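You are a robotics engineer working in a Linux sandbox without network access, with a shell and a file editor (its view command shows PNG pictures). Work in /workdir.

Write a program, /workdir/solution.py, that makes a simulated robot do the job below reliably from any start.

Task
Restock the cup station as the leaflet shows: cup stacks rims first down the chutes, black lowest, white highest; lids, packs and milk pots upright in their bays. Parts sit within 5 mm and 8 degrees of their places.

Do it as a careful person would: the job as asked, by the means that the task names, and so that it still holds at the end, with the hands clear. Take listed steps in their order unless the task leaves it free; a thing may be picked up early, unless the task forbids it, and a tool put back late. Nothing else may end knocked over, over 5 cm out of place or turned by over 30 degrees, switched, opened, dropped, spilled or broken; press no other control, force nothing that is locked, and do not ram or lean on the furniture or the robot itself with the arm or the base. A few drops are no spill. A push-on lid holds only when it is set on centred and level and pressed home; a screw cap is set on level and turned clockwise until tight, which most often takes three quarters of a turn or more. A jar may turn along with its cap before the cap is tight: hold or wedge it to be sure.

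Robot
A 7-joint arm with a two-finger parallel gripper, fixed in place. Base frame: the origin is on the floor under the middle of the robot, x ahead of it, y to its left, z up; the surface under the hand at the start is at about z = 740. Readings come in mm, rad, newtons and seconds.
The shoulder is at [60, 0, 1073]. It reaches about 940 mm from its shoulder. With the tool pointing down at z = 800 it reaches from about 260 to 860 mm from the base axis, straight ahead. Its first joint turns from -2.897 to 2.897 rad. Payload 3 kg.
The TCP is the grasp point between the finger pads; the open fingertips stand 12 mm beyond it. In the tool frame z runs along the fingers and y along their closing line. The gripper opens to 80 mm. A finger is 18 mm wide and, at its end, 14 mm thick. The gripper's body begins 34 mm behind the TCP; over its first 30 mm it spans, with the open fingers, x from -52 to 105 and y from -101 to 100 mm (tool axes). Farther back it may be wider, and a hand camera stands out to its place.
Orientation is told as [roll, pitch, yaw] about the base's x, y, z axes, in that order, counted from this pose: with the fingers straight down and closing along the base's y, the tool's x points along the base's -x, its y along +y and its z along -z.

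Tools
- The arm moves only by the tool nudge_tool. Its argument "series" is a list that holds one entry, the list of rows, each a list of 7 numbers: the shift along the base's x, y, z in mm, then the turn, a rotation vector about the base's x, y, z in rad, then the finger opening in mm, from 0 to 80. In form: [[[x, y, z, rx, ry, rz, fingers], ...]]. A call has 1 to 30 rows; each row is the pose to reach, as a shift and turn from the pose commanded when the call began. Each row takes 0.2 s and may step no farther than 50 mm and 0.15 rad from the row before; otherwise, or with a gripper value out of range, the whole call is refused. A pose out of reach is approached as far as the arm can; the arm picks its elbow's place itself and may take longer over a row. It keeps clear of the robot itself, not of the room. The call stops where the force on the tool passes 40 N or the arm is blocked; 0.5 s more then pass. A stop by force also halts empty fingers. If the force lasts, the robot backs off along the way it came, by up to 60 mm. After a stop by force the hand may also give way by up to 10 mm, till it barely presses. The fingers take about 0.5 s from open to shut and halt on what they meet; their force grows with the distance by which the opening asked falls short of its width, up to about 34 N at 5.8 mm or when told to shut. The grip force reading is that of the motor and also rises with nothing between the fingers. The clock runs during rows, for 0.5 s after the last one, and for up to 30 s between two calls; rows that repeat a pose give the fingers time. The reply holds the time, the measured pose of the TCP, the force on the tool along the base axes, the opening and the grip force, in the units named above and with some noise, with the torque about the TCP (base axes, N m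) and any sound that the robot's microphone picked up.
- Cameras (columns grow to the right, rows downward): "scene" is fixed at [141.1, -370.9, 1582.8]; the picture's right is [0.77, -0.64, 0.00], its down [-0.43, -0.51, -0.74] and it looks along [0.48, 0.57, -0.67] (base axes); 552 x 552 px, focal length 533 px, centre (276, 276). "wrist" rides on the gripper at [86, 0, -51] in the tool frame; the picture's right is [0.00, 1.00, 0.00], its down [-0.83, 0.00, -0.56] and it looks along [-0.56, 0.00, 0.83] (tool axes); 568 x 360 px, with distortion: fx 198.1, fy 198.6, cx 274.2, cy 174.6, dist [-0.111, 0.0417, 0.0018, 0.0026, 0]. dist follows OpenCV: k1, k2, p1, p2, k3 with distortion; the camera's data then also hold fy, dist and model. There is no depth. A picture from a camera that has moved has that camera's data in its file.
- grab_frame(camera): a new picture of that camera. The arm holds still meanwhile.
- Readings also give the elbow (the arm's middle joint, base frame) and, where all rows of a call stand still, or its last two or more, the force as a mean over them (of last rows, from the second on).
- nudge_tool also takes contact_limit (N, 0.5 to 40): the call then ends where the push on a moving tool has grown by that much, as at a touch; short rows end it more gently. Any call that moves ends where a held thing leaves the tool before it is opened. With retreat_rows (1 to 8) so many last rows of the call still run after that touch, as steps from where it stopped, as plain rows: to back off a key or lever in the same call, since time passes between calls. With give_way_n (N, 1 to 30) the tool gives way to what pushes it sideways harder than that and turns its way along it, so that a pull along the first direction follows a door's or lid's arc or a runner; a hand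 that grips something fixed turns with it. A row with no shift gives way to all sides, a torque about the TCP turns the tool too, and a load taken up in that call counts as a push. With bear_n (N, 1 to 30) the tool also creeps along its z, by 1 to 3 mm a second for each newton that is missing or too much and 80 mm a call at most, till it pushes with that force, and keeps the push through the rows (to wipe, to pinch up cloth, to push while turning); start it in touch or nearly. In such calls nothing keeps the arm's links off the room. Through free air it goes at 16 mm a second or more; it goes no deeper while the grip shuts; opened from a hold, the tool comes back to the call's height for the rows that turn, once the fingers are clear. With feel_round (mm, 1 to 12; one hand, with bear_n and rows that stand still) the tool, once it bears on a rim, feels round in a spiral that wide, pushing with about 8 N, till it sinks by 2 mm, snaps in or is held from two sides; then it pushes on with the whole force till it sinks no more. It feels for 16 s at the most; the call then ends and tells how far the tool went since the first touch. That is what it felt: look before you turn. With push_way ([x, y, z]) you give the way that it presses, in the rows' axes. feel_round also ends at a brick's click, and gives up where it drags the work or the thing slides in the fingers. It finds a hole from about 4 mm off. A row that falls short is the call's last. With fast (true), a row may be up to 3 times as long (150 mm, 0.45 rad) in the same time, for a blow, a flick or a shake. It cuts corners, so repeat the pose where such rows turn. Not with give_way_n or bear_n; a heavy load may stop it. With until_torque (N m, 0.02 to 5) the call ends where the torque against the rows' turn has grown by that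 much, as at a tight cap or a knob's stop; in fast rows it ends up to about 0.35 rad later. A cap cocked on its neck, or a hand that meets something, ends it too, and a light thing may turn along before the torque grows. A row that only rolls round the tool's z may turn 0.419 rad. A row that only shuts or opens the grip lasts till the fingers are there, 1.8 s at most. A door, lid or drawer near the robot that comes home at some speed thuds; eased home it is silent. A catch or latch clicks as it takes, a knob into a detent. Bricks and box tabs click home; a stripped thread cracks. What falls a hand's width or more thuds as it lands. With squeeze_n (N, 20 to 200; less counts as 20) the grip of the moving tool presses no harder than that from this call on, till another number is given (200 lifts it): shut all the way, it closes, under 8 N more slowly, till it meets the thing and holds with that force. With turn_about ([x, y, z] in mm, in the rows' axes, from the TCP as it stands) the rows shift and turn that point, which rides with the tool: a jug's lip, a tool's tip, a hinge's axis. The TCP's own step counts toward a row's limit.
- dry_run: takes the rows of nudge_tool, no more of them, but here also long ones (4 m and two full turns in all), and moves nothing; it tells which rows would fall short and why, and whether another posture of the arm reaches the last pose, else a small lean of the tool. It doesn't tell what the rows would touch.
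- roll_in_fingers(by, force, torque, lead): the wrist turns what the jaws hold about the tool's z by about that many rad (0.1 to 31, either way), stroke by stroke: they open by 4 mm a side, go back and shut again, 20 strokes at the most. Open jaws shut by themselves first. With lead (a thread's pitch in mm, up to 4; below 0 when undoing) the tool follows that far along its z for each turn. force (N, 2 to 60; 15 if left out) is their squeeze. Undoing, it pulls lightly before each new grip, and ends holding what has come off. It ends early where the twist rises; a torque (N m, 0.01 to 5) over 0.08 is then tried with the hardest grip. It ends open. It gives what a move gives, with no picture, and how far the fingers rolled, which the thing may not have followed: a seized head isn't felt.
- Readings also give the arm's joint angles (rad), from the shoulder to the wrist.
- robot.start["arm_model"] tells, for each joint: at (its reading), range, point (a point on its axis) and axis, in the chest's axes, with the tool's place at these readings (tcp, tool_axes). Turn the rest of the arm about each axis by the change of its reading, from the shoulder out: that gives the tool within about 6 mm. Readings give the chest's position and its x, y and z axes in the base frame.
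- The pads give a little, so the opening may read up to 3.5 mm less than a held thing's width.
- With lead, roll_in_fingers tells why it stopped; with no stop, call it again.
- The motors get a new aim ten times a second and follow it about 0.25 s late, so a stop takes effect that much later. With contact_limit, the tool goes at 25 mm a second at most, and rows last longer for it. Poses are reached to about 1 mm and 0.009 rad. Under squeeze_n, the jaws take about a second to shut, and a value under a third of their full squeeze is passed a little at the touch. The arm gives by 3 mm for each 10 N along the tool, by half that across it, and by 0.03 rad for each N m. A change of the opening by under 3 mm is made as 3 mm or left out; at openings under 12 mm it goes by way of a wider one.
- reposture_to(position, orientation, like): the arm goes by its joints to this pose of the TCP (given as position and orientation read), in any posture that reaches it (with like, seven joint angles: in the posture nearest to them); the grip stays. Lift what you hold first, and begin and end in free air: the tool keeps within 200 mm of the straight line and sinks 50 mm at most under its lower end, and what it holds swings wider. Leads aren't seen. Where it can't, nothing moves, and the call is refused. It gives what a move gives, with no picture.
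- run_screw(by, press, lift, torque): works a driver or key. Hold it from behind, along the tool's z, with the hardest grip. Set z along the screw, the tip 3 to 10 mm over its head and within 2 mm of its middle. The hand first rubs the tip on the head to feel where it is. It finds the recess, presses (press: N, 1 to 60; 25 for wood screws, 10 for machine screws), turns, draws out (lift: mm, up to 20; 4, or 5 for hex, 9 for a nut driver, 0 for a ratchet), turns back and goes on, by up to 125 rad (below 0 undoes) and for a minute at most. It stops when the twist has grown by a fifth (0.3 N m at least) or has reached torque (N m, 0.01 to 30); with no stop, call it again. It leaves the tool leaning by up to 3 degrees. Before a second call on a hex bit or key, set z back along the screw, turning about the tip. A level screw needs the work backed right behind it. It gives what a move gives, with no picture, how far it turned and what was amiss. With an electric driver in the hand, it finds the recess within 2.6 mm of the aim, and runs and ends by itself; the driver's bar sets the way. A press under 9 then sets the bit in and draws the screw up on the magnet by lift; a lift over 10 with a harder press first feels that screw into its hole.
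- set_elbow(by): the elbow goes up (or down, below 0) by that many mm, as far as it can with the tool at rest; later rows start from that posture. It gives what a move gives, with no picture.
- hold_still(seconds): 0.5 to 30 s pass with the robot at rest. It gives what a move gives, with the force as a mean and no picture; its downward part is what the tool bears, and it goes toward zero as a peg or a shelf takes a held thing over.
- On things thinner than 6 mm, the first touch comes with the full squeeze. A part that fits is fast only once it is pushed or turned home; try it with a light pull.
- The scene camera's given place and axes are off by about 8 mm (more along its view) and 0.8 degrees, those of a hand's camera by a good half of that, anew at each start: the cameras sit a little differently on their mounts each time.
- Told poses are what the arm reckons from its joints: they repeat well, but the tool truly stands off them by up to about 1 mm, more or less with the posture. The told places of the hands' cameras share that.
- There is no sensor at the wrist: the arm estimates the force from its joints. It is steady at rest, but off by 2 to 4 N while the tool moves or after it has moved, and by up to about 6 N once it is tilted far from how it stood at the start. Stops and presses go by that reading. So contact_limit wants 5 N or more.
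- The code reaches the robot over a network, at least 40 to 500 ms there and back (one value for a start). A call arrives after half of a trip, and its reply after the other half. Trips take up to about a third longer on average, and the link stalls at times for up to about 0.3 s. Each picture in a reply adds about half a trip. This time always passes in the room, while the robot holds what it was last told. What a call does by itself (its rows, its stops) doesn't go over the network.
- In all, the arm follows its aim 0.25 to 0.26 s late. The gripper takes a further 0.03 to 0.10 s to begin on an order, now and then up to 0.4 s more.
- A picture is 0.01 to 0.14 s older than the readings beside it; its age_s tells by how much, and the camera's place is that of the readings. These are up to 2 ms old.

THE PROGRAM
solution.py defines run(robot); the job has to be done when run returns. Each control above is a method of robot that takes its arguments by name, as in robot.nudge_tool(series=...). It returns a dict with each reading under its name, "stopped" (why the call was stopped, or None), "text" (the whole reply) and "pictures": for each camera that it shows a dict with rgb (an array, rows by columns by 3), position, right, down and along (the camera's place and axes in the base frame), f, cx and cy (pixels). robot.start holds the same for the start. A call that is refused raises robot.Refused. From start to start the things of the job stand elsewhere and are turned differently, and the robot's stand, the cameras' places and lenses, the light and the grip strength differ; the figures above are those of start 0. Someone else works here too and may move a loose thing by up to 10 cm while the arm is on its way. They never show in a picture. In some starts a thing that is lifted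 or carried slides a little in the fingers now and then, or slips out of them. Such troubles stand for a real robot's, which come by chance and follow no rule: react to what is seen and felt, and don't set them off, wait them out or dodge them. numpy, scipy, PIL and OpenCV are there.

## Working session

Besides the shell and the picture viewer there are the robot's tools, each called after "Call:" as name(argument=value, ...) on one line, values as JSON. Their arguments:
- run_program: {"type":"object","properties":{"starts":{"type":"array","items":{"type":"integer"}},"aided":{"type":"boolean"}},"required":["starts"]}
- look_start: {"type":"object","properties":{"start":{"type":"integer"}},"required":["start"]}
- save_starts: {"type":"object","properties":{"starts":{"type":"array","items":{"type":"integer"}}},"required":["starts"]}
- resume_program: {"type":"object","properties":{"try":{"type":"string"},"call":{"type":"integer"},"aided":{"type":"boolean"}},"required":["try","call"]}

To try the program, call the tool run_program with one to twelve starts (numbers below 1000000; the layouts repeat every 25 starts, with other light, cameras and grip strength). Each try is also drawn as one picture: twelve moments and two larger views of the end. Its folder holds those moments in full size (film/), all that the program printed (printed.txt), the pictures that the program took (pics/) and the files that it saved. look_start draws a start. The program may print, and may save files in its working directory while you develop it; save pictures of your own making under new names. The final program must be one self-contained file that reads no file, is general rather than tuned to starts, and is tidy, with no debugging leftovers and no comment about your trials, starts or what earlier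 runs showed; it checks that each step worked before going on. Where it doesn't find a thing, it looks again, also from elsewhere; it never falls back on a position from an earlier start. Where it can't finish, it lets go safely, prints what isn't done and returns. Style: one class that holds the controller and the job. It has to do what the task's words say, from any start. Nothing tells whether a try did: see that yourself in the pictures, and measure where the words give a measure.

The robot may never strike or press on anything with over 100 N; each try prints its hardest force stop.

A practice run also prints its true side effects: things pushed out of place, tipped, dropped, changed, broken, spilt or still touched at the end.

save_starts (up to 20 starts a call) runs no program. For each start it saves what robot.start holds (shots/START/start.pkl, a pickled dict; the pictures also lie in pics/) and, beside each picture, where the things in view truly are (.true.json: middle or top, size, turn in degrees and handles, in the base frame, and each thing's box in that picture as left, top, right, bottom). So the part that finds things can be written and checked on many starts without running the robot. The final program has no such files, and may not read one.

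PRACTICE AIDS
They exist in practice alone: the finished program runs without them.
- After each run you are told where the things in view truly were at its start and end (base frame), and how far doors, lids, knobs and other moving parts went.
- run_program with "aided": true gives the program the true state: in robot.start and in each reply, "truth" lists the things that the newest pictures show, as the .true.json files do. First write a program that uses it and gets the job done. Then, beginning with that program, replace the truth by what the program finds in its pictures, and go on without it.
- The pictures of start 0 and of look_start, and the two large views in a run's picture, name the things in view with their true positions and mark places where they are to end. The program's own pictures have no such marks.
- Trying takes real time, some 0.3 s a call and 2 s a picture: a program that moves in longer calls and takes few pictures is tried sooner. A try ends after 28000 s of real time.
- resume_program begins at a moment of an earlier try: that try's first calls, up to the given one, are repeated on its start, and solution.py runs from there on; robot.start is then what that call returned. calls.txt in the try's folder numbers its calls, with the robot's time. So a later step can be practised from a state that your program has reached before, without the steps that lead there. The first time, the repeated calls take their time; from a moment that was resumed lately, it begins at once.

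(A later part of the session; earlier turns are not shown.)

```bash
cd /workdir; cat src/a_head.py src/b_model.py src/c_cam.py src/d_arm.py src/e_path.py
```

```text
"""Restocks the cup station as its leaflet shows.

The hand camera finds the station and the parts. Each part is then picked and
put in its place along paths that are checked against a model of the table,
and each step is verified by a picture or by the readings of the gripper.

Lengths are in mm and poses are 4 x 4 matrices. The station's frame lies on the
table under its middle, with x to the right, y to the back and z up; a part's
frame lies in the middle of its foot.
"""
from contextlib import suppress
from copy import copy
from itertools import product
from types import SimpleNamespace as Record

import cv2
import numpy as np
from numpy.linalg import inv, norm
from scipy.ndimage import gaussian_filter1d, map_coordinates
from scipy.optimize import least_squares
from scipy.sparse.csgraph import dijkstra
from scipy.spatial import ConvexHull
from scipy.spatial.transform import Rotation

X, Y, Z = np.eye(3)
DEG = np.pi / 180


def pose(shift=(0, 0, 0), turn=(0, 0, 0)):
    """Poses from shifts and rotation vectors."""
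    shift, turn = np.broadcast_arrays(np.asarray(shift, float), np.asarray(turn, float))
    result = np.zeros(shift.shape[:-1] + (4, 4))
    rotation = Rotation.from_rotvec(np.array(turn).reshape(-1, 3))
    result[..., :3, :3] = rotation.as_matrix().reshape(shift.shape + (3,))
    result[..., :3, 3] = shift
    result[..., 3, 3] = 1
    return result


def spin(axis, degrees):
    """Poses that turn about an axis."""
    return pose(turn=np.multiply.outer(np.multiply(degrees, DEG), axis))


def carry(frames, points):
    """Points of a frame, or of several frames, in the parent's axes."""
    points = np.asarray(points, float)
    return points @ frames[..., :3, :3].swapaxes(-1, -2) + frames[..., None, :3, 3]


def difference(start, end):
    """The shift and the rotation vector that lead from one pose to another."""
    turn = end[..., :3, :3] @ start[..., :3, :3].swapaxes(-1, -2)
    axis = turn[..., [2, 0, 1], [1, 2, 0]] - turn[..., [1, 2, 0], [2, 0, 1]]
    angle = np.arctan2(norm(axis, axis=-1), np.einsum("...ii", turn) - 1)
    return end[..., :3, 3] - start[..., :3, 3], unit(axis) * angle[..., None]


def apart(first, second):
    """How unlike two poses are: their distance, with a mm added for each degree."""
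    shift, turn = difference(first, second)
    return norm(shift, axis=-1) + norm(turn, axis=-1) / DEG


def unit(vectors):
    return vectors / (norm(vectors, axis=-1, keepdims=True) + 1e-12)


def lattice(xs, ys, zs):
    return np.array(list(product(xs, ys, zs)), float)


def ring(radius, z, count=16):
    angles = np.arange(count) * 2 * np.pi / count
    return np.c_[radius * np.cos(angles), radius * np.sin(angles), np.full(count, z)]


def bounded(corners, planes):
    return Record(corners=corners, planes=planes, low=corners.min(0), high=corners.max(0))


def solid(*corners):
    """The convex solid round some points; bevel planes make distances true at its edges."""
    corners = np.vstack(corners)
    bevels = unit(np.delete(lattice(*[(-1, 0, 1)] * 3), 13, axis=0))
    normals = np.unique(np.vstack([ConvexHull(corners).equations[:, :3], bevels]).round(6), axis=0)
    return bounded(corners, np.c_[normals, -(corners @ normals.T).max(0)])


def block(xs, ys, zs):
    return solid(lattice(xs, ys, zs))


def moved(frame, solids):
    back = inv(frame)
    return [bounded(carry(frame, s.corners), s.planes @ back) for s in solids]


def skin(solids, step):
    """Points that cover the surface of some solids."""
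    points = []
    for s in solids:
        for a, b, c in s.corners[ConvexHull(s.corners).simplices]:
            n = int(max(norm(b - a), norm(c - a), norm(c - b)) / step * 2) + 1
            u, v = np.mgrid[:n + 1, :n + 1].reshape(2, -1, 1) / n
            points.append((a + u * (b - a) + v * (c - a))[(u + v)[:, 0] < 1.001])
    points = np.vstack([s.corners for s in solids] + points)
    return points[np.unique((points / step).round(), axis=0, return_index=True)[1]]


def clearance(points, solids, limit):
    """For each set of points, how far it stays from the solids, up to a limit."""
    least = np.full(len(points), float(limit))
    points = np.ascontiguousarray(points.transpose(2, 0, 1), np.float32)
    low, high = points.min(2).T, points.max(2).T
    for s in solids:
        floor, top = np.float32(s.low - limit), np.float32(s.high + limit)
        sets = np.flatnonzero(((high > floor) & (low < top)).all(1) & (least > -5))
        if len(sets):
            near = points[:, sets]
            rows, columns = np.nonzero(((near > floor[:, None, None]) & (near < top[:, None, None])).all(0))
            planes = np.float32(s.planes)
            gaps = (planes[:, :3] @ near[:, rows, columns] + planes[:, 3:]).max(0)
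            np.minimum.at(least, sets[rows], gaps.astype(float))
    return least


def hidden(eye, points, solids):
    """Which of the points a solid hides from the eye."""
    low, high = np.vstack([points, eye]).min(0), np.vstack([points, eye]).max(0)
    result = np.zeros(len(points), bool)
    for s in solids:
        if (s.low <= high).all() and (s.high >= low).all():
            rate = (points - eye) @ s.planes[:, :3].T + 1e-9
            cross = -(s.planes @ np.r_[eye, 1]) / rate
            enter, leave = np.where(rate < 0, cross, 0).max(1), np.where(rate > 0, cross, np.inf).min(1)
            result |= enter < np.minimum(leave, 0.985)
    return result


def blur(image, width):
    return cv2.GaussianBlur(image, (0, 0), width)


def sample(image, pixels):
    """The values of a picture between its pixels."""
    if image.ndim == 3:
        return np.stack([sample(image[..., k], pixels) for k in range(image.shape[2])], -1)
    return map_coordinates(image, [pixels[..., 1], pixels[..., 0]], order=1, mode="nearest")


def edge(corners, contrast=0, step=4.0, closed=True):
    """Samples along a line that has its inside on the left, as seen by the camera.

    Each row holds a point, the line's direction and the contrast: 1 where the
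    inside is the lighter, -1 where it is the darker and 0 where it may be either.
    """
    corners = np.asarray(corners, float)
    if closed:
        corners = np.vstack([corners, corners[:1]])
    legs = np.diff(corners, axis=0)
    ends = np.cumsum(norm(legs, axis=1))
    count = max(2, int(ends[-1] / step))
    along = (np.arange(count) + 0.5) * ends[-1] / count
    leg = np.searchsorted(ends, along)
    way = unit(legs[leg])
    return np.c_[corners[leg + 1] - way * (ends[leg] - along)[:, None], way, np.full(count, contrast)]


def silhouette(corners, eye, contrast=0, step=4.0):
    """The outline of a convex body as seen from a point."""
    ahead = unit(corners.mean(0) - eye)
    right = unit(np.cross(ahead, (0.1, 0.2, 1)))
    rays = corners - eye
    flat = rays @ np.array([right, np.cross(right, ahead)]).T / np.maximum(rays @ ahead, 1)[:, None]
    return edge(corners[ConvexHull(flat).vertices], contrast, step)


TABLE = 740.0
AMPLE_ROOM, LEAST_ROOM = 12, 2
PICK_GAP, RELEASE_GAP = 16, 7
LIKENESS = 0.3
PATIENCE = 12
SAG = 0.22
NEAR = 230
NEARBY = pose(lattice(range(-3, 4), range(-3, 4), [0]))
DOWN = spin(Y, 180)
LEVERS = np.array([600, 600, 450, 450, 250, 250, 100])

# The hand, in the tool's frame.
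CAMERA = np.array([86.0, 0, -51])
PADS = pose(8 * Z)
FINGER = [block((-9, 9), (0, 14), (-7, 12)),
          solid(lattice((-9, 9), (0, 14), [-7]), lattice((-10.5, 10.5), (8, 26), (-24, -35)))]
PALM = [solid(lattice((-18, 18), (-94, 94), [-35]), lattice((-21, 21), (-101, 101), [-46]),
              lattice((-27, 27), (-103, 103), [-75]), lattice((-32, 32), (-100, 103), [-115])),
        block((-52, -26), (-16, 16), (-82, -46)),
        solid(lattice((78, 98), (-15, 15), [-44]), lattice((68, 106), (-15, 15), [-60]),
              lattice((50, 102), (-15, 15), [-80]), lattice((28, 50), (-6, 6), [-100])),
        block((-35, 35), (-92, -30), (-145, -110)),
        solid(ring(46, -98), ring(46, -285))]
FINGER_POINTS = skin(FINGER, 5)
PALM_POINTS = np.vstack([skin(PALM[:3], 9), skin(PALM[3:], 22)])

# The station.
TOWER_FACES = (-206.2, -141.4, 141.4, 206.2)
TOWER_SIDE = ((-102.4, 8), (-102.2, 81), (-92.4, 89), (-41.8, 98.7), (-35.3, 106),
              (-53.8, 128.6), (-44.5, 137), (4.7, 146), (13, 154.3),
              (-6.4, 176.4), (3.4, 185), (52.2, 193.6), (108.8, 147.7), (108.7, 8))
TIERS = (TOWER_SIDE[:4] + ((108.7, 99), (108.7, 8)),
         TOWER_SIDE[5:8] + ((108.8, 147.7), (108.7, 50), (12, 50)),
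         TOWER_SIDE[9:13] + ((60, 100),))
TOWERS = [solid([(x, y, z) for x in faces for y, z in tier])
          for faces in (TOWER_FACES[:2], TOWER_FACES[2:]) for tier in TIERS]
PLATE_TOP = 20.2
PLATE = block((-105, 105), (-108.3, -62.5), (0, PLATE_TOP))
PACK_BAYS = block((-105.5, 105.5), (10.5, 63), (0, 76.5))
LID_BAYS = ([block((x - 1.2, x + 1.2), (-60, 11), (0, 36.5)) for x in (-104, -34.6, 34.6, 104)]
            + [block((-105, 105), (-60, -57.5), (0, 36.5))])
FOOT = block((-208.8, 208.8), (-112, 109), (0, 7.4))
STATION = TOWERS + [PACK_BAYS, PLATE, FOOT] + LID_BAYS
CORE = TOWERS + LID_BAYS + [FOOT, solid(PACK_BAYS.corners * (1, 1, 0.68))]
STATION_POINTS = skin(STATION, 15)
DIVIDER = pose((0, 36.7, 74.5)) @ spin(Z, 90) @ DOWN
WELL_RADIUS = 17.1
WELLS = lattice((-74.85, -24.95, 24.95, 74.85), [-85.9], [PLATE_TOP])

# The pictures of the station and of the table round it: a point, the camera's distance, side and tilt.
STATION_SHOTS = [((0, -86, 20), *shot) for shot in (
    (310, 0, 0), (290, -70, 20), (290, 70, 20), (340, 125, 5), (230, 0, 20), (330, 0, -20), (340, -125, 5))]
TABLE_SPOTS = [(x, y, 50) for x, y in (
    (-400, 150), (-400, -60), (-300, -230), (0, -230), (0, 100), (300, -230), (400, -60), (400, 150))]
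SCAN_TURNS = (50, -50)

# The shelf with the leaflet, from the middle of its front edge, and the walls round the table.
SHELF_BOARD = block((-229.5, 229.5), (0, 239), (88.5, 101))
LEAFLET = np.array([(-210, 23, 104.7), (210, 23, 104.7), (210, 171, 361.5), (-210, 171, 361.5)])
SHELF = [SHELF_BOARD, solid(LEAFLET, LEAFLET * (1, 0, 1) + 210 * Y)]
SHELF += [block((x - 8, x + 8), (8, 230), (0, 89)) for x in (-200, 200)]
SHELF_ZONE = solid([(x, y, z) for x in (-330, 330)
                    for y, z in ((120, 0), (120, 130), (300, 390), (500, 390), (500, 0))])
WALLS = [block((-900, 900), (300, 600), (0, 1200)),
         block((-1000, -690), (-300, 600), (0, 1200)), block((690, 1000), (-300, 600), (0, 1200))]

# Paints: ranges of lightness and of warmth (red less blue), both against the table's colour.
BLACK = (0, 0.24, -0.45, 0.3)
GLOSSY_BLACK = (0, 0.4, -0.5, 0.3)
BROWN = (0.18, 0.55, 0.4, 0.85)
WHITE = (0.5, 3, -0.17, 0.15)
PALE = (0.25, 3, -0.25, 0.25)
GREY = (0.28, 1.2, -0.17, 0.22)
WOOD = (0.28, 1.0, 0.17, 0.58)
YELLOW = (0.15, 0.8, 0.6, 2)
GOLD = (0, 0.55, 0.3, 2)
NAVY = (0, 0.55, -3, -0.35)
BLUE = (0.35, 3, -2, -0.2)


def turned(*profile):
    """A round solid from pairs of radius and height."""
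    return solid(*(ring(radius, z, 36) for radius, z in profile))


def facing(points, normals):
    """A patch of surface: rows of a point and its normal."""
    return np.c_[points, unit(np.broadcast_to(normals, points.shape))]


def rests(height, *ways):
    """The poses in which a part comes to rest over the origin: upright, or turned with its middle so high."""
    return [np.eye(4)] + [pose(Z * z, DEG * turn) @ pose(-Z * height / 2) for turn, z in ways]


def band(radius, *heights):
    points = np.vstack([ring(radius, z) for z in heights])
    return facing(points, points * (1, 1, 0) / radius + 0.1 * Z)


CUP = Record(name="cup stack", height=135.5, width=44, gaps=(37, 50), taper=0.214, disc=(19.1, 135.5), sure=0.5,
             solids=[solid(ring(28.6, 0), ring(28.6, 70), ring(19.5, 135.5))],
             bodies=[turned((28, 0), (28, 68)), turned((25.6, 70), (19.1, 135.5))],
             marks=[(ring(19.1, 135.5, 36), 0), (ring(17.9, 135.5, 36), -1)], rests=rests(135.5, (98 * Y, 28)))
LID = Record(name="lid stack", height=45.5, width=61, gaps=(54, 65), taper=0, disc=(25.5, 45), sure=0.5,
             solids=[solid(ring(31, 0), ring(31, 39), ring(25.5, 45.5))],
             bodies=[turned((30.2, 0), (30.4, 38)), turned((26.9, 39), (25, 45.5))],
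             marks=[(ring(25, 45.5, 36), 0)], rests=rests(45.5, (90 * Y, 30.3)))
POT = Record(name="pot", height=26, width=38, gaps=(27, 42), taper=0, disc=(16.7, 25.9), sure=0.55,
             solids=[solid(ring(14, 0), ring(19.4, 22), ring(19.4, 26))],
             bodies=[turned((14.1, 0), (17.3, 24.5)), turned((18.7, 25.2), (18.8, 26))],
             marks=[(ring(16.75, 26, 36), 0), (ring(14, 0, 36), 0)], rests=rests(26, (80 * Y, 16.2), (180 * Y, 13)))
BOX = block((-14.25, 14.25), (-21.65, 21.65), (0, 58))
FILLING = block((-11.5, 11.5), (-18.5, 18.5), (58, 99))
PACK = Record(name="pack", height=99, width=37, gaps=(16, 46), taper=0, disc=None, sure=0.75,
              solids=[BOX, FILLING], bodies=[BOX, FILLING], marks=[(BOX.corners[[1, 5, 7, 3]], 0)],
              rests=rests(99, (90 * Y, 14.25), (90 * X, 21.65)))
BOX_SIDES = np.vstack([facing(lattice([14.5 * side], (-14, 0, 14), (12, 26, 40)), side * X) for side in (-1, 1)]
                      + [facing(lattice((-8, 0, 8), [22 * side], (8, 16, 24)), side * Y) for side in (-1, 1)])
FILLING_CORE = facing(lattice((-5, 5), (-9, 0, 9), (68, 80)), 0 * Z)
LID_FACES = np.vstack([facing(ring(15, 45.5), Z), band(30.5, 25)])
for shape in (CUP, LID, POT, PACK):
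    shape.points = skin(shape.solids, 10)
    shape.range = solid(ring(125, 0), ring(125, shape.height))


def sort(name, kind, count, seated, patches, ragged=False):
    """A sort of part, with how well its edges show in its place; those of a ragged filling tell nothing."""
    return Record(name=f"{name} {kind.name}", kind=kind, count=count, seated=seated, patches=patches,
                  outlined=kind.bodies[:1] if ragged else kind.bodies)


CUPS = [sort(name, CUP, 2, 0.55, [(band(23, 90, 105, 120), paint), (facing(ring(9, 135), Z), WHITE)])
        for name, paint in (("black", BLACK), ("brown", BROWN), ("white", WHITE))]
PACKS = [sort("stirrer", PACK, 2, 0.45, [(BOX_SIDES, GREY), (FILLING_CORE, WOOD)]),
         sort("sugar", PACK, 2, 0.45, [(BOX_SIDES, YELLOW), (FILLING_CORE, GOLD)], ragged=True),
         sort("coffee", PACK, 2, 0.45, [(BOX_SIDES, NAVY), (FILLING_CORE, NAVY)], ragged=True)]
LIDS = [sort("black", LID, 2, 0.45, [(LID_FACES, GLOSSY_BLACK)]), sort("white", LID, 1, 0.63, [(LID_FACES, WHITE)])]
MILK = sort("milk", POT, 4, 0.65, [(facing(ring(13, 26), Z), BLUE), (band(15, 7), PALE)])
SORTS = CUPS + PACKS + LIDS + [MILK]

# How each kind is handled: the levels at which it may be held, the leans of the hand, its turns
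# about its own axis, how deep its place is, the poses over its seat at which it is let go, and
# the offsets at which it is tried one after the other.
ROUND = np.arange(0, 360, 6)
PROBES = ((0, 0), (1.5, 0), (0, -1.5), (-1.5, 0), (0, 1.5))
HANDLING = {
    CUP.name: Record(levels=(110, 122), leans=(0, 15, 30, 45, -15, -30, 60, 75), turns=ROUND, depth=100,
< truncated lines 327-575 >
...tool, points, (turns @ arm.axes[..., None])[..., 0]

    def inverse(self, tools, joints, rounds=14):
        """Joint angles near given ones for some tool poses, and which of them are reached."""
        low, high = self.arm.low + 0.06, self.arm.high - 0.06
        joints = first = np.clip(np.broadcast_to(joints, (len(tools), 7)), low, high)
        for left in range(rounds, 0, -1):
            reached, points, axes = self.forward(joints)
            shift, turn = difference(reached, tools)
            error = np.c_[shift / 300, turn]
            levers = np.cross(axes, reached[:, None, :3, 3] - points) / 300
            jacobian = np.concatenate([levers, axes], 2).swapaxes(1, 2)
            ease = np.clip(np.minimum(joints - low, high - joints) / 0.25, 0.02, 1)
            weighted = jacobian * (ease * [1, 1, 0.3, 1, 1, 1, 1])[:, None]
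            wish = np.zeros_like(joints)
            if left > 9:
                wish += (np.maximum(low + 0.35 - joints, 0) - np.maximum(joints - high + 0.35, 0)) / 2
                wish[:, 2] += 0.15 * (first - joints)[:, 2]
            wanted = error[..., None] - jacobian @ wish[..., None]
            pull = np.linalg.solve(weighted @ jacobian.swapaxes(1, 2) + 3e-4 * np.eye(6), wanted)
            step = wish + (weighted.swapaxes(1, 2) @ pull)[..., 0]
            step /= np.maximum(1, 2 * np.abs(step).max(1, keepdims=True))
            joints = np.clip(joints + step, low, high)
        return joints, norm(error, axis=1) < 0.003

    def postures(self, tools, elbow=0):
        """Joint angles for tool poses, with the elbow up, or out to one side and the wrist turned over."""
        wrist = tools[:, :3, 3] - 200 * tools[:, :3, 2] - self.shoulder
        seed = [-elbow, 0.7, 1.1 * elbow, 2.3, -2.2 * elbow, 0.8, 0] if elbow else [0, 0.3, 0, 1.9, 0, 0.9, 0]
        joints = np.tile(seed, (len(tools), 1))
        joints[:, 0] += np.arctan2(wrist[:, 1], wrist[:, 0])
        rest = inv(self.forward(joints)[0]) @ tools
        roll = np.arctan2(rest[:, 1, 0] - rest[:, 0, 1], rest[:, 0, 0] + rest[:, 1, 1])
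        least = (self.arm.low[6] + self.arm.high[6]) / 2 - np.pi
        joints[:, 6] = (roll - least) % (2 * np.pi) + least
        return self.inverse(tools, joints, 30)

    def strain(self, joints):
        """How near the joints are to their limits: 0 when far, over 1 when too near."""
        spare = np.minimum(joints - self.arm.low, self.arm.high - joints).min(-1)
        return np.clip((0.4 - spare) / 0.3, 0, None)

    def heed(self, reading):
        """Takes in a reply, and notices when the load is gone."""
        self.reading, part = reading, self.held
        if part and reading["stopped"]:
            part.jolted = True
        if part and ("left the tool" in str(reading["stopped"]) or reading["grip_width"] < 12):
            self.held = None
            self.forget(part)
            raise Setback(f"the {part.sort.name} slipped out of the fingers")

    def send(self, rows, **options):
        rows = [[float(value) for value in row] + [float(self.opening)] for row in rows]
        self.heed(self.robot.nudge_tool(series=[rows], **options))

    def glide(self, goal, touch=None):
        """Moves the tool straight to a pose, till a touch if asked; tells whether it arrived."""
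        shift, turn = difference(self.tool(), goal)
        stride = 5 if touch else 22 if self.held else 30
        count = int(np.clip(max(norm(shift) / stride, norm(turn) / 0.08), 0, 28)) + 2
        shares = np.arange(1, count + 1) / count
        if not touch:
            shares = (shares + (1 - np.cos(np.pi * shares)) / 2) / 2
        self.send(np.outer(shares, np.r_[shift, turn]), **({"contact_limit": touch} if touch else {}))
        return not self.reading["stopped"] and norm(difference(self.tool(), goal)[0]) < 3

    def settle(self, goal):
        """Takes out what is left between the measured pose and the goal."""
        for _ in range(4):
            shift, turn = difference(self.tool(), goal)
            if norm(shift) < 0.35 and norm(turn) < 0.003:
                break
            self.glide(goal)

    def grip(self, opening):
        """Opens the fingers, or shuts them gently; returns the gap between them."""
        self.opening = opening
        self.send(np.zeros((2, 6)), squeeze_n=20)
        return self.reading["grip_width"]

    def swing(self, joints, stride=1.0):
        """Moves by the joints, in legs short enough to keep to the checked way.

        If the arm refuses a leg, shorter ones are tried, and at last a straight move of the tool.
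        """
        start = self.joints()
        legs = int(np.max(np.abs(joints - start) / [1.0, 0.8, 0.8, 1.2, 1.2, 1.2, 3.0]) / stride) + 1
        for via in np.linspace(start, joints, legs + 1)[1:]:
            tool = self.forward(via[None])[0][0]
            angles = Rotation.from_matrix((tool @ DOWN)[:3, :3]).as_euler("xyz")
            try:
                self.heed(self.robot.reposture_to(
                    position=tool[:3, 3].tolist(), orientation=angles.tolist(), like=via.tolist()))
            except self.robot.Refused as refusal:
                if stride == 1:
                    return self.swing(joints, 0.2)
                posture, reached = self.inverse(tool[None], self.joints())
                if not (reached[0] and self.arm_room(posture, self.obstacles())[0] > 8 and self.glide(tool)):
                    raise NoWay(f"the arm refuses a move: {refusal}") from refusal
            if self.reading["stopped"]:
                raise Setback(f"the arm was stopped: {self.reading['stopped']}")
        if np.abs(self.joints() - joints).max() > 0.35:
            raise NoWay("the arm does not take the planned posture")

    # ----- free paths -----

    def obstacles(self, without=None, layer=0):
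        """All solids in the robot's frame, the table first; a layer on it may stand for loose parts."""
        column = ring(115, 0) + self.shoulder * (1, 1, 0)
        solids = [block((-2000, 2000), (-2000, 2000), (0, TABLE + layer)),
                  solid(column, column + Z * (self.shoulder[2] + 110))]
        return solids + moved(self.station, STATION) + self.shelf + self.part_solids(without or self.held)

    def part_solids(self, without=None):
        return [s for part in self.parts if part is not without for s in moved(part.pose, part.kind.solids)]

    @staticmethod
    def hand_points(opening):
        finger = FINGER_POINTS + Y * opening / 2
        return np.vstack([PALM_POINTS, finger, finger * (1, -1, 1)])

    def moving_points(self):
        """The hand and its load, with room for the load to slide, in the tool's frame."""
        points = self.hand_points(self.reading["grip_width"])
        if self.held:
            kind = self.held.kind
            load = np.vstack([kind.points, kind.points[kind.points[:, 2] < 1] - SAG * kind.height * Z])
            points = np.vstack([points, carry(self.held.hold, load)])
        return points

    def arm_room(self, joints, solids):
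        """How far the forearm and the wrist stay from the solids."""
        _, points, axes = self.forward(joints)
        forearm = points[:, 5:6] - np.arange(0, 400, 35)[:, None] * axes[:, 4:5]
        flank = [forearm[:, :5] + side * axes[:, 5:6] for side in (40, 75)]
        centres = np.concatenate([forearm, *flank, (points[:, 5:6] + points[:, 6:]) / 2], 1)
        return clearance(centres, solids[:1] + solids[2:], 100) - 57

    def layer(self):
        """The height of the tallest part that may still stand anywhere on the table."""
        return max([slot.sort.kind.height for slot in self.slots if not slot.part], default=CUP.height)

    def doubts(self):
        """Where loose parts may have been moved to unseen; the empty hand keeps over the whole table."""
        if not self.held:
            return self.obstacles(layer=self.layer())[:1]
        return [s for part in self.loose() if norm((part.pose - self.tool())[:2, 3]) > NEAR
                for s in moved(pose(part.pose[:3, 3]), [part.kind.range])]

    def detours(self, start, goal, count):
        """Joint angles by way of which the arm may get round something between two postures."""
        bases = np.linspace(start, goal, 3)
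        tools = self.forward(bases)[0]
        inward = unit((self.shoulder - tools[:, :3, 3]) * (1, 1, 0))
        steps = [pose(Z * rise + inward * pull) @ tools
                 for rise, pull in product((0, 45, 100, 170, 260), (0, 60, 130, 210, -70))][1:]
        near, reached = self.inverse(np.concatenate(steps), np.tile(bases, (len(steps), 1)), 18)
        far = start + (goal - start) * self.random.random((count, 7))
        far[:, [1, 3, 5]] += self.random.uniform((-0.9, -1.2, -0.2), (0.2, 0.2, 0.6), (count, 3))
        return np.vstack([near[reached], far])

    def lane(self, start, goal):
        """Joint angles, between two postures, that carry the load upright round the station's front."""
        bases, hold = np.linspace(start, goal, 4), self.held.hold
        loads = self.forward(bases)[0] @ hold
        axes = loads[:, :3, 2]
        upright = pose(turn=unit(np.cross(axes, Z)) * np.arccos(np.clip(axes[:, 2:], -1, 1))) @ loads
        upright[:, :3, 3] = 0
        spots = np.vstack([lattice(range(-320, 321, 80), (-135, -175), [0]), lattice((-270, 270), (-70, 30), [0])])
        spots = np.vstack([carry(self.station, spots), ring(90, TABLE, 8) + loads[0, :3, 3] * (1, 1, 0)])
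        heights = SAG * self.held.kind.height + np.array([22, 48, 70, 120, 165])
        spots = (spots[:, None] + np.outer(heights, Z)).reshape(-1, 3)
        tools = (pose(spots)[:, None] @ upright @ inv(hold)).reshape(-1, 4, 4)
        joints, reached = self.inverse(tools, np.tile(bases, (len(spots), 1)), 22)
        return joints[reached]

    def hazards(self, stops):
        """For the legs between all stops, their length weighed by how bad it would be to lose the load.

        It is safest upright and low over the open table, away from the table's edge.
        """
        loads, half = inv(self.station) @ self.forward(stops)[0] @ self.held.hold, self.held.kind.height / 2
        states = np.c_[carry(loads, [half * Z])[:, 0], np.arccos(np.clip(loads[:, 2, 2], -1, 1)) / DEG]
        legs, total = states[:, None] - states, 0
        for share in np.arange(0.05, 1, 0.1):
            x, y, z, tilt = np.moveaxis(states + share * legs, -1, 0)
            x = np.abs(x)
            over, behind = (x < 240) & (y > -120), (x < 260) & (y > np.where(x < 120, 60, -40))
            total += (z - half) / 25 + np.minimum(tilt / 8, 3) + 4 * over + 8 * behind + np.maximum(-170 - y, 0) / 10
        return norm(legs, axis=2) * np.maximum(total / 10, 1)

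    def route(self, goal, margin, count):
        """The stops of a short way to some joint angles that is clear and safe for a load, or None."""
        stops, points = np.array([self.joints(), goal]), self.moving_points()
        solids, doubts = self.obstacles(), self.doubts()

        def room(joints, points):
            cloud = carry(self.forward(joints)[0], points)
            return np.c_[np.minimum(clearance(cloud, solids, 20), self.arm_room(joints, solids)),
                         clearance(cloud, doubts, 20)]

        ends, spare = self.forward(stops)[0][:, :3, 3], room(stops, points)

        def clear(joints, points):
            away = norm(self.forward(joints)[0][:, None, :3, 3] - ends, axis=2)
            needed = (spare - (2, 10) + away[..., None] * margin / (180, 45)).min(1)
            return (room(joints, points) >= np.minimum(margin, needed)).all(1)

        def passable(first, last):
            way = np.linspace(first, last, int(norm((last - first) * LEVERS) / 15) + 2)
            return clear(way[::3], points[::8]).all() and clear(way, points).all()

        if not self.held and passable(*stops):
            return [goal]
        detours = np.vstack([self.detours(*stops, count)] + ([self.lane(*stops)] if self.held else []))
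        detours = detours[self.strain(detours) < 1]
        stops = np.vstack([stops, detours[clear(detours, points[::3])]])
        costs = norm((stops[:, None] - stops) * LEVERS, axis=2) + 80
        if self.held:
            costs += self.hazards(stops) + costs ** 2 / 1500 + 200
        places, checked = self.forward(stops)[0][:, :3, 3], set()
        while (before := dijkstra(costs, indices=1, return_predecessors=True)[1])[0] >= 0:
            chain = [0]
            while chain[-1] != 1:
                chain.append(before[chain[-1]])
            for leg in zip(chain, chain[1:]):
                if leg not in checked and not passable(*stops[list(leg)]):
                    alike = np.outer(*(norm(places - places[end], axis=1) < 40 for end in leg))
                    costs[alike | alike.T] *= 1.15
                    costs[leg] = costs[leg[::-1]] = 0
                    break
                checked.add(leg)
            else:
                return list(stops[chain[1:]])
        return None

    def find_route(self, goal):
        for margin, count in ((18, 60), (12, 120), (7, 200)):
            if stops := self.route(goal, margin, count):
                return stops
        raise NoWay("there is no free way for the arm")

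    def travel(self, goal):
        for joints in self.find_route(goal):
            self.swing(joints)

    def vantages(self, point, distance, side, tilt):
        """Postures that aim the camera at a point, best first.

        The camera stands to the given side of the hand, in degrees from the station's
        front. The later postures lean, in case the first are too near to something.
        """
        sight = spin(Y, -20)[:3, 2]
        outward = unit((point - self.shoulder) * (1, 1, 0))
        leans, sides = np.array(list(product((0, 12, -12, 24, 36, 48), (0, 25, -25)))).T
        upright = pose(turn=difference(np.eye(4), self.station)[1]) @ spin(Z, 90 + side + sides)
        tools = (pose(point) @ spin(np.cross(outward, Z), leans) @ upright @ spin(Y, tilt) @ DOWN
                 @ pose(-distance * sight - CAMERA))
        joints, reached = self.postures(tools)
        return joints[reached & (self.strain(joints) < 1)]

    def look_from(self, joints, margin):
        """A list with a picture from the first of some postures that is clear; empty if none can be had."""
        if len(joints):
            solids = self.obstacles(layer=self.layer())
            room = clearance(carry(self.forward(joints)[0], self.moving_points()), solids, 40)
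            for posture in joints[np.minimum(room, self.arm_room(joints, solids)) > margin][:1]:
                with suppress(NoWay):
                    self.travel(posture)
                    return [self.look()]
        return []

    def look_at(self, point, distance, side, tilt=20):
        """A list with a picture of a point of the station's frame, or an empty one."""
        return self.look_from(self.vantages(carry(self.station, [point])[0], distance, side, tilt), 25)
```

```bash
cd /workdir; sed -n 145,169p src/b_model.py; cat src/c_cam.py; sed -n 1,32p src/d_arm.py
```

```text
# the offsets at which it is tried one after the other.
ROUND = np.arange(0, 360, 6)
PROBES = ((0, 0), (1.5, 0), (0, -1.5), (-1.5, 0), (0, 1.5))
HANDLING = {
    CUP.name: Record(levels=(110, 122), leans=(0, 15, 30, 45, -15, -30, 60, 75), turns=ROUND, depth=100,
                     releases=[(0, pose((0, 4, 2)))], probes=((0, 0), (0, 3), (0, -3), (2, 1), (-2, 1))),
    PACK.name: Record(levels=(74, 86), leans=(0, 10, -10, 20, -20, 32, -32), turns=(0, 180), depth=25,
                      releases=[(0, pose(Z))], probes=PROBES),
    LID.name: Record(levels=(35,), leans=(0, -20, 20, -30, 30, 45), turns=ROUND, depth=29,
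                     releases=[(0.2 * drop, pose(Z * drop)) for drop in (8, 15, 20, 24, 28)]
                     + [(5 + 0.15 * norm(slant), pose(28.5 * Z, DEG * np.array(slant)) @ pose(-4.5 * Z))
                        for slant in ((8, 8, 0), (8, -8, 0), (11, 11, 0), (11, -11, 0))], probes=PROBES),
    POT.name: Record(levels=(23,), leans=(0, 15, -15, 25, -25, 35, -35), turns=ROUND, depth=9,
                     releases=[(0.4 * drop, pose(Z * drop)) for drop in (3, 6, 9, 12)], probes=PROBES)}

# The leans at which a part is taken to be stood up, and those at which it is taken to be laid elsewhere.
STANDING_LEANS = (0, 12, -12, 25, -25, 37, -37, 45, 53, -50, 65, 80)
LAYING_LEANS = (75, 90, 105, 130, 138, -75, -105, -130)

# What belongs where, step by step as in the leaflet.
STEPS = [[(cups, pose((x, y, z)) @ spin(X, 45) @ pose((0, 29.1, -99.7)))
          for cups, (y, z) in zip(CUPS, ((-102, 81), (-54, 129), (-6, 177)))] for x in (-173.8, 173.8)]
STEPS += [[(PACKS[k // 2], pose(((k - 2.5) * 34.5, 36.5, 52))) for k in (0, 1, 5, 4, 2, 3)],
          [(LIDS[x == 0], pose((x, -22.8, 8))) for x in (-69.5, 69.5, 0)],
          [(MILK, pose((x, y, 11))) for x, y, _ in WELLS[[0, 3, 1, 2]]]]

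class Setback(Exception):
    """A step did not work out."""


class NoWay(Setback):
    """The arm cannot get to where it should."""


class Restocker:
    """The controller and the job."""

    def __init__(self, robot):
        self.robot = robot
        self.reading = robot.start
        self.opening = 80.0
        self.mount = inv(self.tool()) @ self.told(robot.start["pictures"]["wrist"])
        self.station = None
        self.home = None
        self.unsure = False
        self.shelf = []
        self.parts = []
        self.lost = []
        self.held = None
        self.errand = None
        self.way_out = []
        self.setbacks = 0
        self.bumps = []
        self.scans = 0
        self.close_ups = []
        self.empty_views = []
        self.steps = [[Record(sort=sort, seat=seat, part=None) for sort, seat in step] for step in STEPS]
        self.slots = sum(self.steps, [])
        self.random = np.random.default_rng(0)
        self.learn_arm(robot.start)

    # ----- pictures -----

    @staticmethod
    def told(picture):
        """The pose that a picture gives for its camera."""
        axes = np.array([picture[name] for name in ("right", "down", "along")], float).T
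        return pose(picture["position"], Rotation.from_matrix(axes).as_rotvec())

    def view(self, picture, on_hand=True):
        """A picture with its camera and a mask of what the hand leaves free."""
        rgb = np.asarray(picture["rgb"], np.float32)
        view = Record(rgb=rgb, grey=rgb.mean(2), told=self.told(picture), on_hand=on_hand, tool=self.tool(),
                      focus=np.array([picture["f"], picture.get("fy", picture["f"])]),
                      centre=np.array([picture["cx"], picture["cy"]]),
                      lens=picture.get("dist", [0] * 5), tones=None,
                      joints=self.joints(), free=np.ones(rgb.shape[:2], np.uint8))
        smooth = blur(rgb, 0.9)
        view.smooth, view.slopes = smooth, np.stack(np.gradient(smooth, axis=(1, 0)), -1)
        view.grain = max(1.5, 2 * float(np.median(norm(view.slopes, axis=(2, 3)))))
        if on_hand:
            palm = block((-18, 21), (-101, 101), (-46, -35))
            view.free = self.beside(view, moved(view.tool, self.fingers(self.reading["grip_width"]) + [palm]))
        view.free = cv2.erode(view.free, np.ones((9, 9) if on_hand else (3, 3)), borderValue=0)
        return view

    def beside(self, view, solids):
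        """A mask of the free pixels on which none of some solids falls."""
        mask = view.free.copy()
        for s in solids:
            cv2.fillConvexPoly(mask, cv2.convexHull(self.project(view, skin([s], 25)).astype(np.int32)), 0)
        return mask

    def look(self):
        if self.held:
            self.held.pose = self.tool() @ self.held.hold
        return self.view(self.robot.grab_frame(camera="wrist")["pictures"]["wrist"])

    def eye(self, view):
        """The camera's pose; that of the hand's camera follows from its measured mount."""
        return view.tool @ self.mount if view.on_hand else view.told

    def project(self, view, points):
        eye = self.eye(view)
        local = (points - eye[:3, 3]) @ eye[:3, :3]
        x, y = np.moveaxis(np.clip(local[..., :2] / np.maximum(local[..., 2:], 1e-3), -4, 4), -1, 0)
        k1, k2, p1, p2, k3 = view.lens
        r = x * x + y * y
        gain = 1 + r * (k1 + r * (k2 + r * k3))
        bent = np.stack([x * gain + 2 * p1 * x * y + p2 * (r + 2 * x * x),
                         y * gain + 2 * p2 * x * y + p1 * (r + 2 * y * y)], -1)
        return bent * view.focus + view.centre

    def flatten(self, view, image, points):
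        """The picture as it falls on a grid of points, and where it is valid."""
        pixels = self.project(view, points).astype(np.float32)
        return (cv2.remap(image, pixels, None, cv2.INTER_LINEAR, borderMode=cv2.BORDER_REPLICATE),
                cv2.remap(view.free, pixels, None, cv2.INTER_NEAREST) > 0)

    @staticmethod
    def floor_grid(frame, xs, ys, z):
        """A level grid of points in a frame, with y along the rows."""
        return carry(frame, np.stack(np.broadcast_arrays(xs[None], ys[:, None], z), -1))

    @staticmethod
    def fingers(opening):
        return [s for side in (0, 180)
                for s in moved(spin(Z, side) @ pose(Y * opening / 2), FINGER)]

    # ----- matching models to pictures -----

    def cast(self, view, frames, edges):
        """Where edge samples fall in a picture, and the direction toward their inside."""
        pixels = self.project(view, carry(frames, edges[:, :3]))
        way = unit(self.project(view, carry(frames, edges[:, :3] + 0.3 * edges[:, 3:6])) - pixels)
        return pixels, way[..., ::-1] * (1, -1)

    @staticmethod
    def pick_pixels(image, pixels):
        columns = np.clip(pixels[..., 0] + 0.5, 0, image.shape[1] - 1).astype(int)
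        rows = np.clip(pixels[..., 1] + 0.5, 0, image.shape[0] - 1).astype(int)
        return image[rows, columns]

    def in_sight(self, view, points, solids):
        seen = self.pick_pixels(view.free, self.project(view, points)) > 0
        return seen & ~hidden(self.eye(view)[:3, 3], points, solids)

    def agreement(self, view, frames, edges):
        """For each pose of a model, how well each of its samples lies on an edge, up to 1."""
        pixels, inward = self.cast(view, frames, edges)
        slopes = self.pick_pixels(view.slopes, pixels)
        across = np.einsum("...cd,...d->...c", slopes, inward)
        power = (slopes ** 2).sum((-1, -2))
        fit = (across ** 2).sum(-1) / (power + 1e-9)
        score = (2 * fit - 1) * power / (power + view.grain ** 2)
        score = np.where(across.sum(-1) * edges[:, 6] < 0, np.minimum(score, 0), score)
        return np.maximum(score, -0.2) * self.pick_pixels(view.free, pixels)

    def seek(self, views, model, frame, trials):
        """Of some poses near a frame, the one at which a model's edges fit best, with its score."""
        total, count = np.zeros(len(trials)), 0
        for view in views:
            edges = model(view, frame)
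            count += len(edges)
            for first in range(0, len(trials) if len(edges) else 0, 1000):
                batch = slice(first, first + 1000)
                total[batch] += self.agreement(view, trials[batch], edges).sum(1)
        return total.max() / max(count, 20), trials[total.argmax()]

    def trace(self, view, frame, edges, reach):
        """The nearest edges in a picture: their pixels, normals and trust."""
        pixels, inward = self.cast(view, frame, edges)
        steps = np.arange(-reach - 0.5, reach + 0.51, 0.25)
        line = pixels[:, None] + steps[:, None] * inward[:, None]
        side = 0.8 * inward[:, None, ::-1] * (1, -1)
        profile = sum(sample(view.rgb, line + k * side) for k in (-1, 0, 1)) / 3
        slope = gaussian_filter1d(profile[:, 4:] - profile[:, :-4], 1.2, axis=1, mode="nearest")
        strength = norm(slope, axis=2) * (slope.sum(2) * edges[:, 6:] >= 0)
        peak = np.zeros(strength.shape, bool)
        peak[:, 1:-1] = (strength[:, 1:-1] > strength[:, :-2]) & (strength[:, 1:-1] >= strength[:, 2:])
        liking = peak * strength * np.exp(-(steps[2:-2] / reach) ** 2)
        best = np.clip(liking.argmax(1), 1, strength.shape[1] - 2)
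        before, at, after = (strength[np.arange(len(best)), best + k] for k in (-1, 0, 1))
        offset = steps[best + 2] + 0.125 * (before - after) / np.minimum(before - 2 * at + after, -1e-6)
        trust = peak.any(1) * np.clip(at / (3 * view.grain) - 0.4, 0, 1)
        return pixels + (offset * (trust > 0))[:, None] * inward, inward, trust

    def fit(self, views, model, place, slack, reaches=(4, 2.5, 1.5, 1.5)):
        """The numbers that lay a model's edges on those in the pictures.

        place(numbers) gives the model's pose, model(view, pose) its edges in sight, and
        slack how far each number may be expected to lie from zero.
        """
        slack = np.asarray(slack, float)
        numbers = np.zeros(len(slack))
        for reach in reaches:
            frame = place(numbers)
            matches = []
            for view in views:
                edges = model(view, frame)
                if len(edges):
                    matches.append((view, edges[:, :3], *self.trace(view, frame, edges, reach)))

            def misses(values):
                trial = place(values)
                gaps = [((self.project(view, carry(trial, points)) - pixels) * normals).sum(1)
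                        for view, points, pixels, normals, _ in matches]
                return np.concatenate([*gaps, values / slack])

            trust = np.concatenate([*(match[4] for match in matches), np.ones(len(slack))])
            for _ in range(5):
                miss = misses(numbers)
                rates = np.transpose([misses(numbers + step) - miss for step in np.diag(slack * 0.01)])
                weights = trust / (1 + (miss / (0.25 * reach)) ** 2)
                weights[-len(slack):] = 1
                normal = rates.T * weights
                numbers = numbers - np.linalg.solve(normal @ rates, normal @ miss) * slack * 0.01
        miss = misses(numbers)[:-len(slack)]
        return numbers, float((trust[:-len(slack)] * (np.abs(miss) < 0.8)).sum() / max(len(miss), 1))

    # ----- the arm -----

    def tool(self):
        """The measured pose of the tool."""
        turn = Rotation.from_euler("xyz", self.reading["orientation"]).as_rotvec()
        return pose(self.reading["position"], turn) @ DOWN

    def joints(self):
        return np.array(self.reading["joint angles"], float)

    def learn_arm(self, start):
        model = start["arm_model"]
        chest = pose(start["chest position"])
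        chest[:3, :3] = np.array(start["chest axes"]).T
        tool = pose(model["tcp"], Rotation.from_matrix(np.array(model["tool_axes"]).T).as_rotvec())
        low, high = np.array(model["range"], float).T
        points = carry(chest, model["point"])
        axes = unit(np.array(model["axis"]) @ chest[:3, :3].T)
        twists = np.zeros((7, 4, 4))
        twists[:, :3, :3] = np.cross(np.eye(3), axes[:, None])
        twists[:, :3, 3] = np.cross(points, axes)
        self.arm = Record(rest=np.array(model["at"]), low=low, high=high, tool=chest @ tool,
                          points=points, axes=axes, twists=twists)
        self.shoulder = points[1]

    def forward(self, joints):
        """The tool's poses and each joint's place and axis, for rows of joint angles."""
        arm, angles = self.arm, (joints - self.arm.rest)[..., None, None]
        links = np.eye(4) + np.sin(angles) * arm.twists + (1 - np.cos(angles)) * (arm.twists @ arm.twists)
        for k in range(1, 7):
            links[:, k] = links[:, k - 1] @ links[:, k]
        turns = links[..., :3, :3]
```

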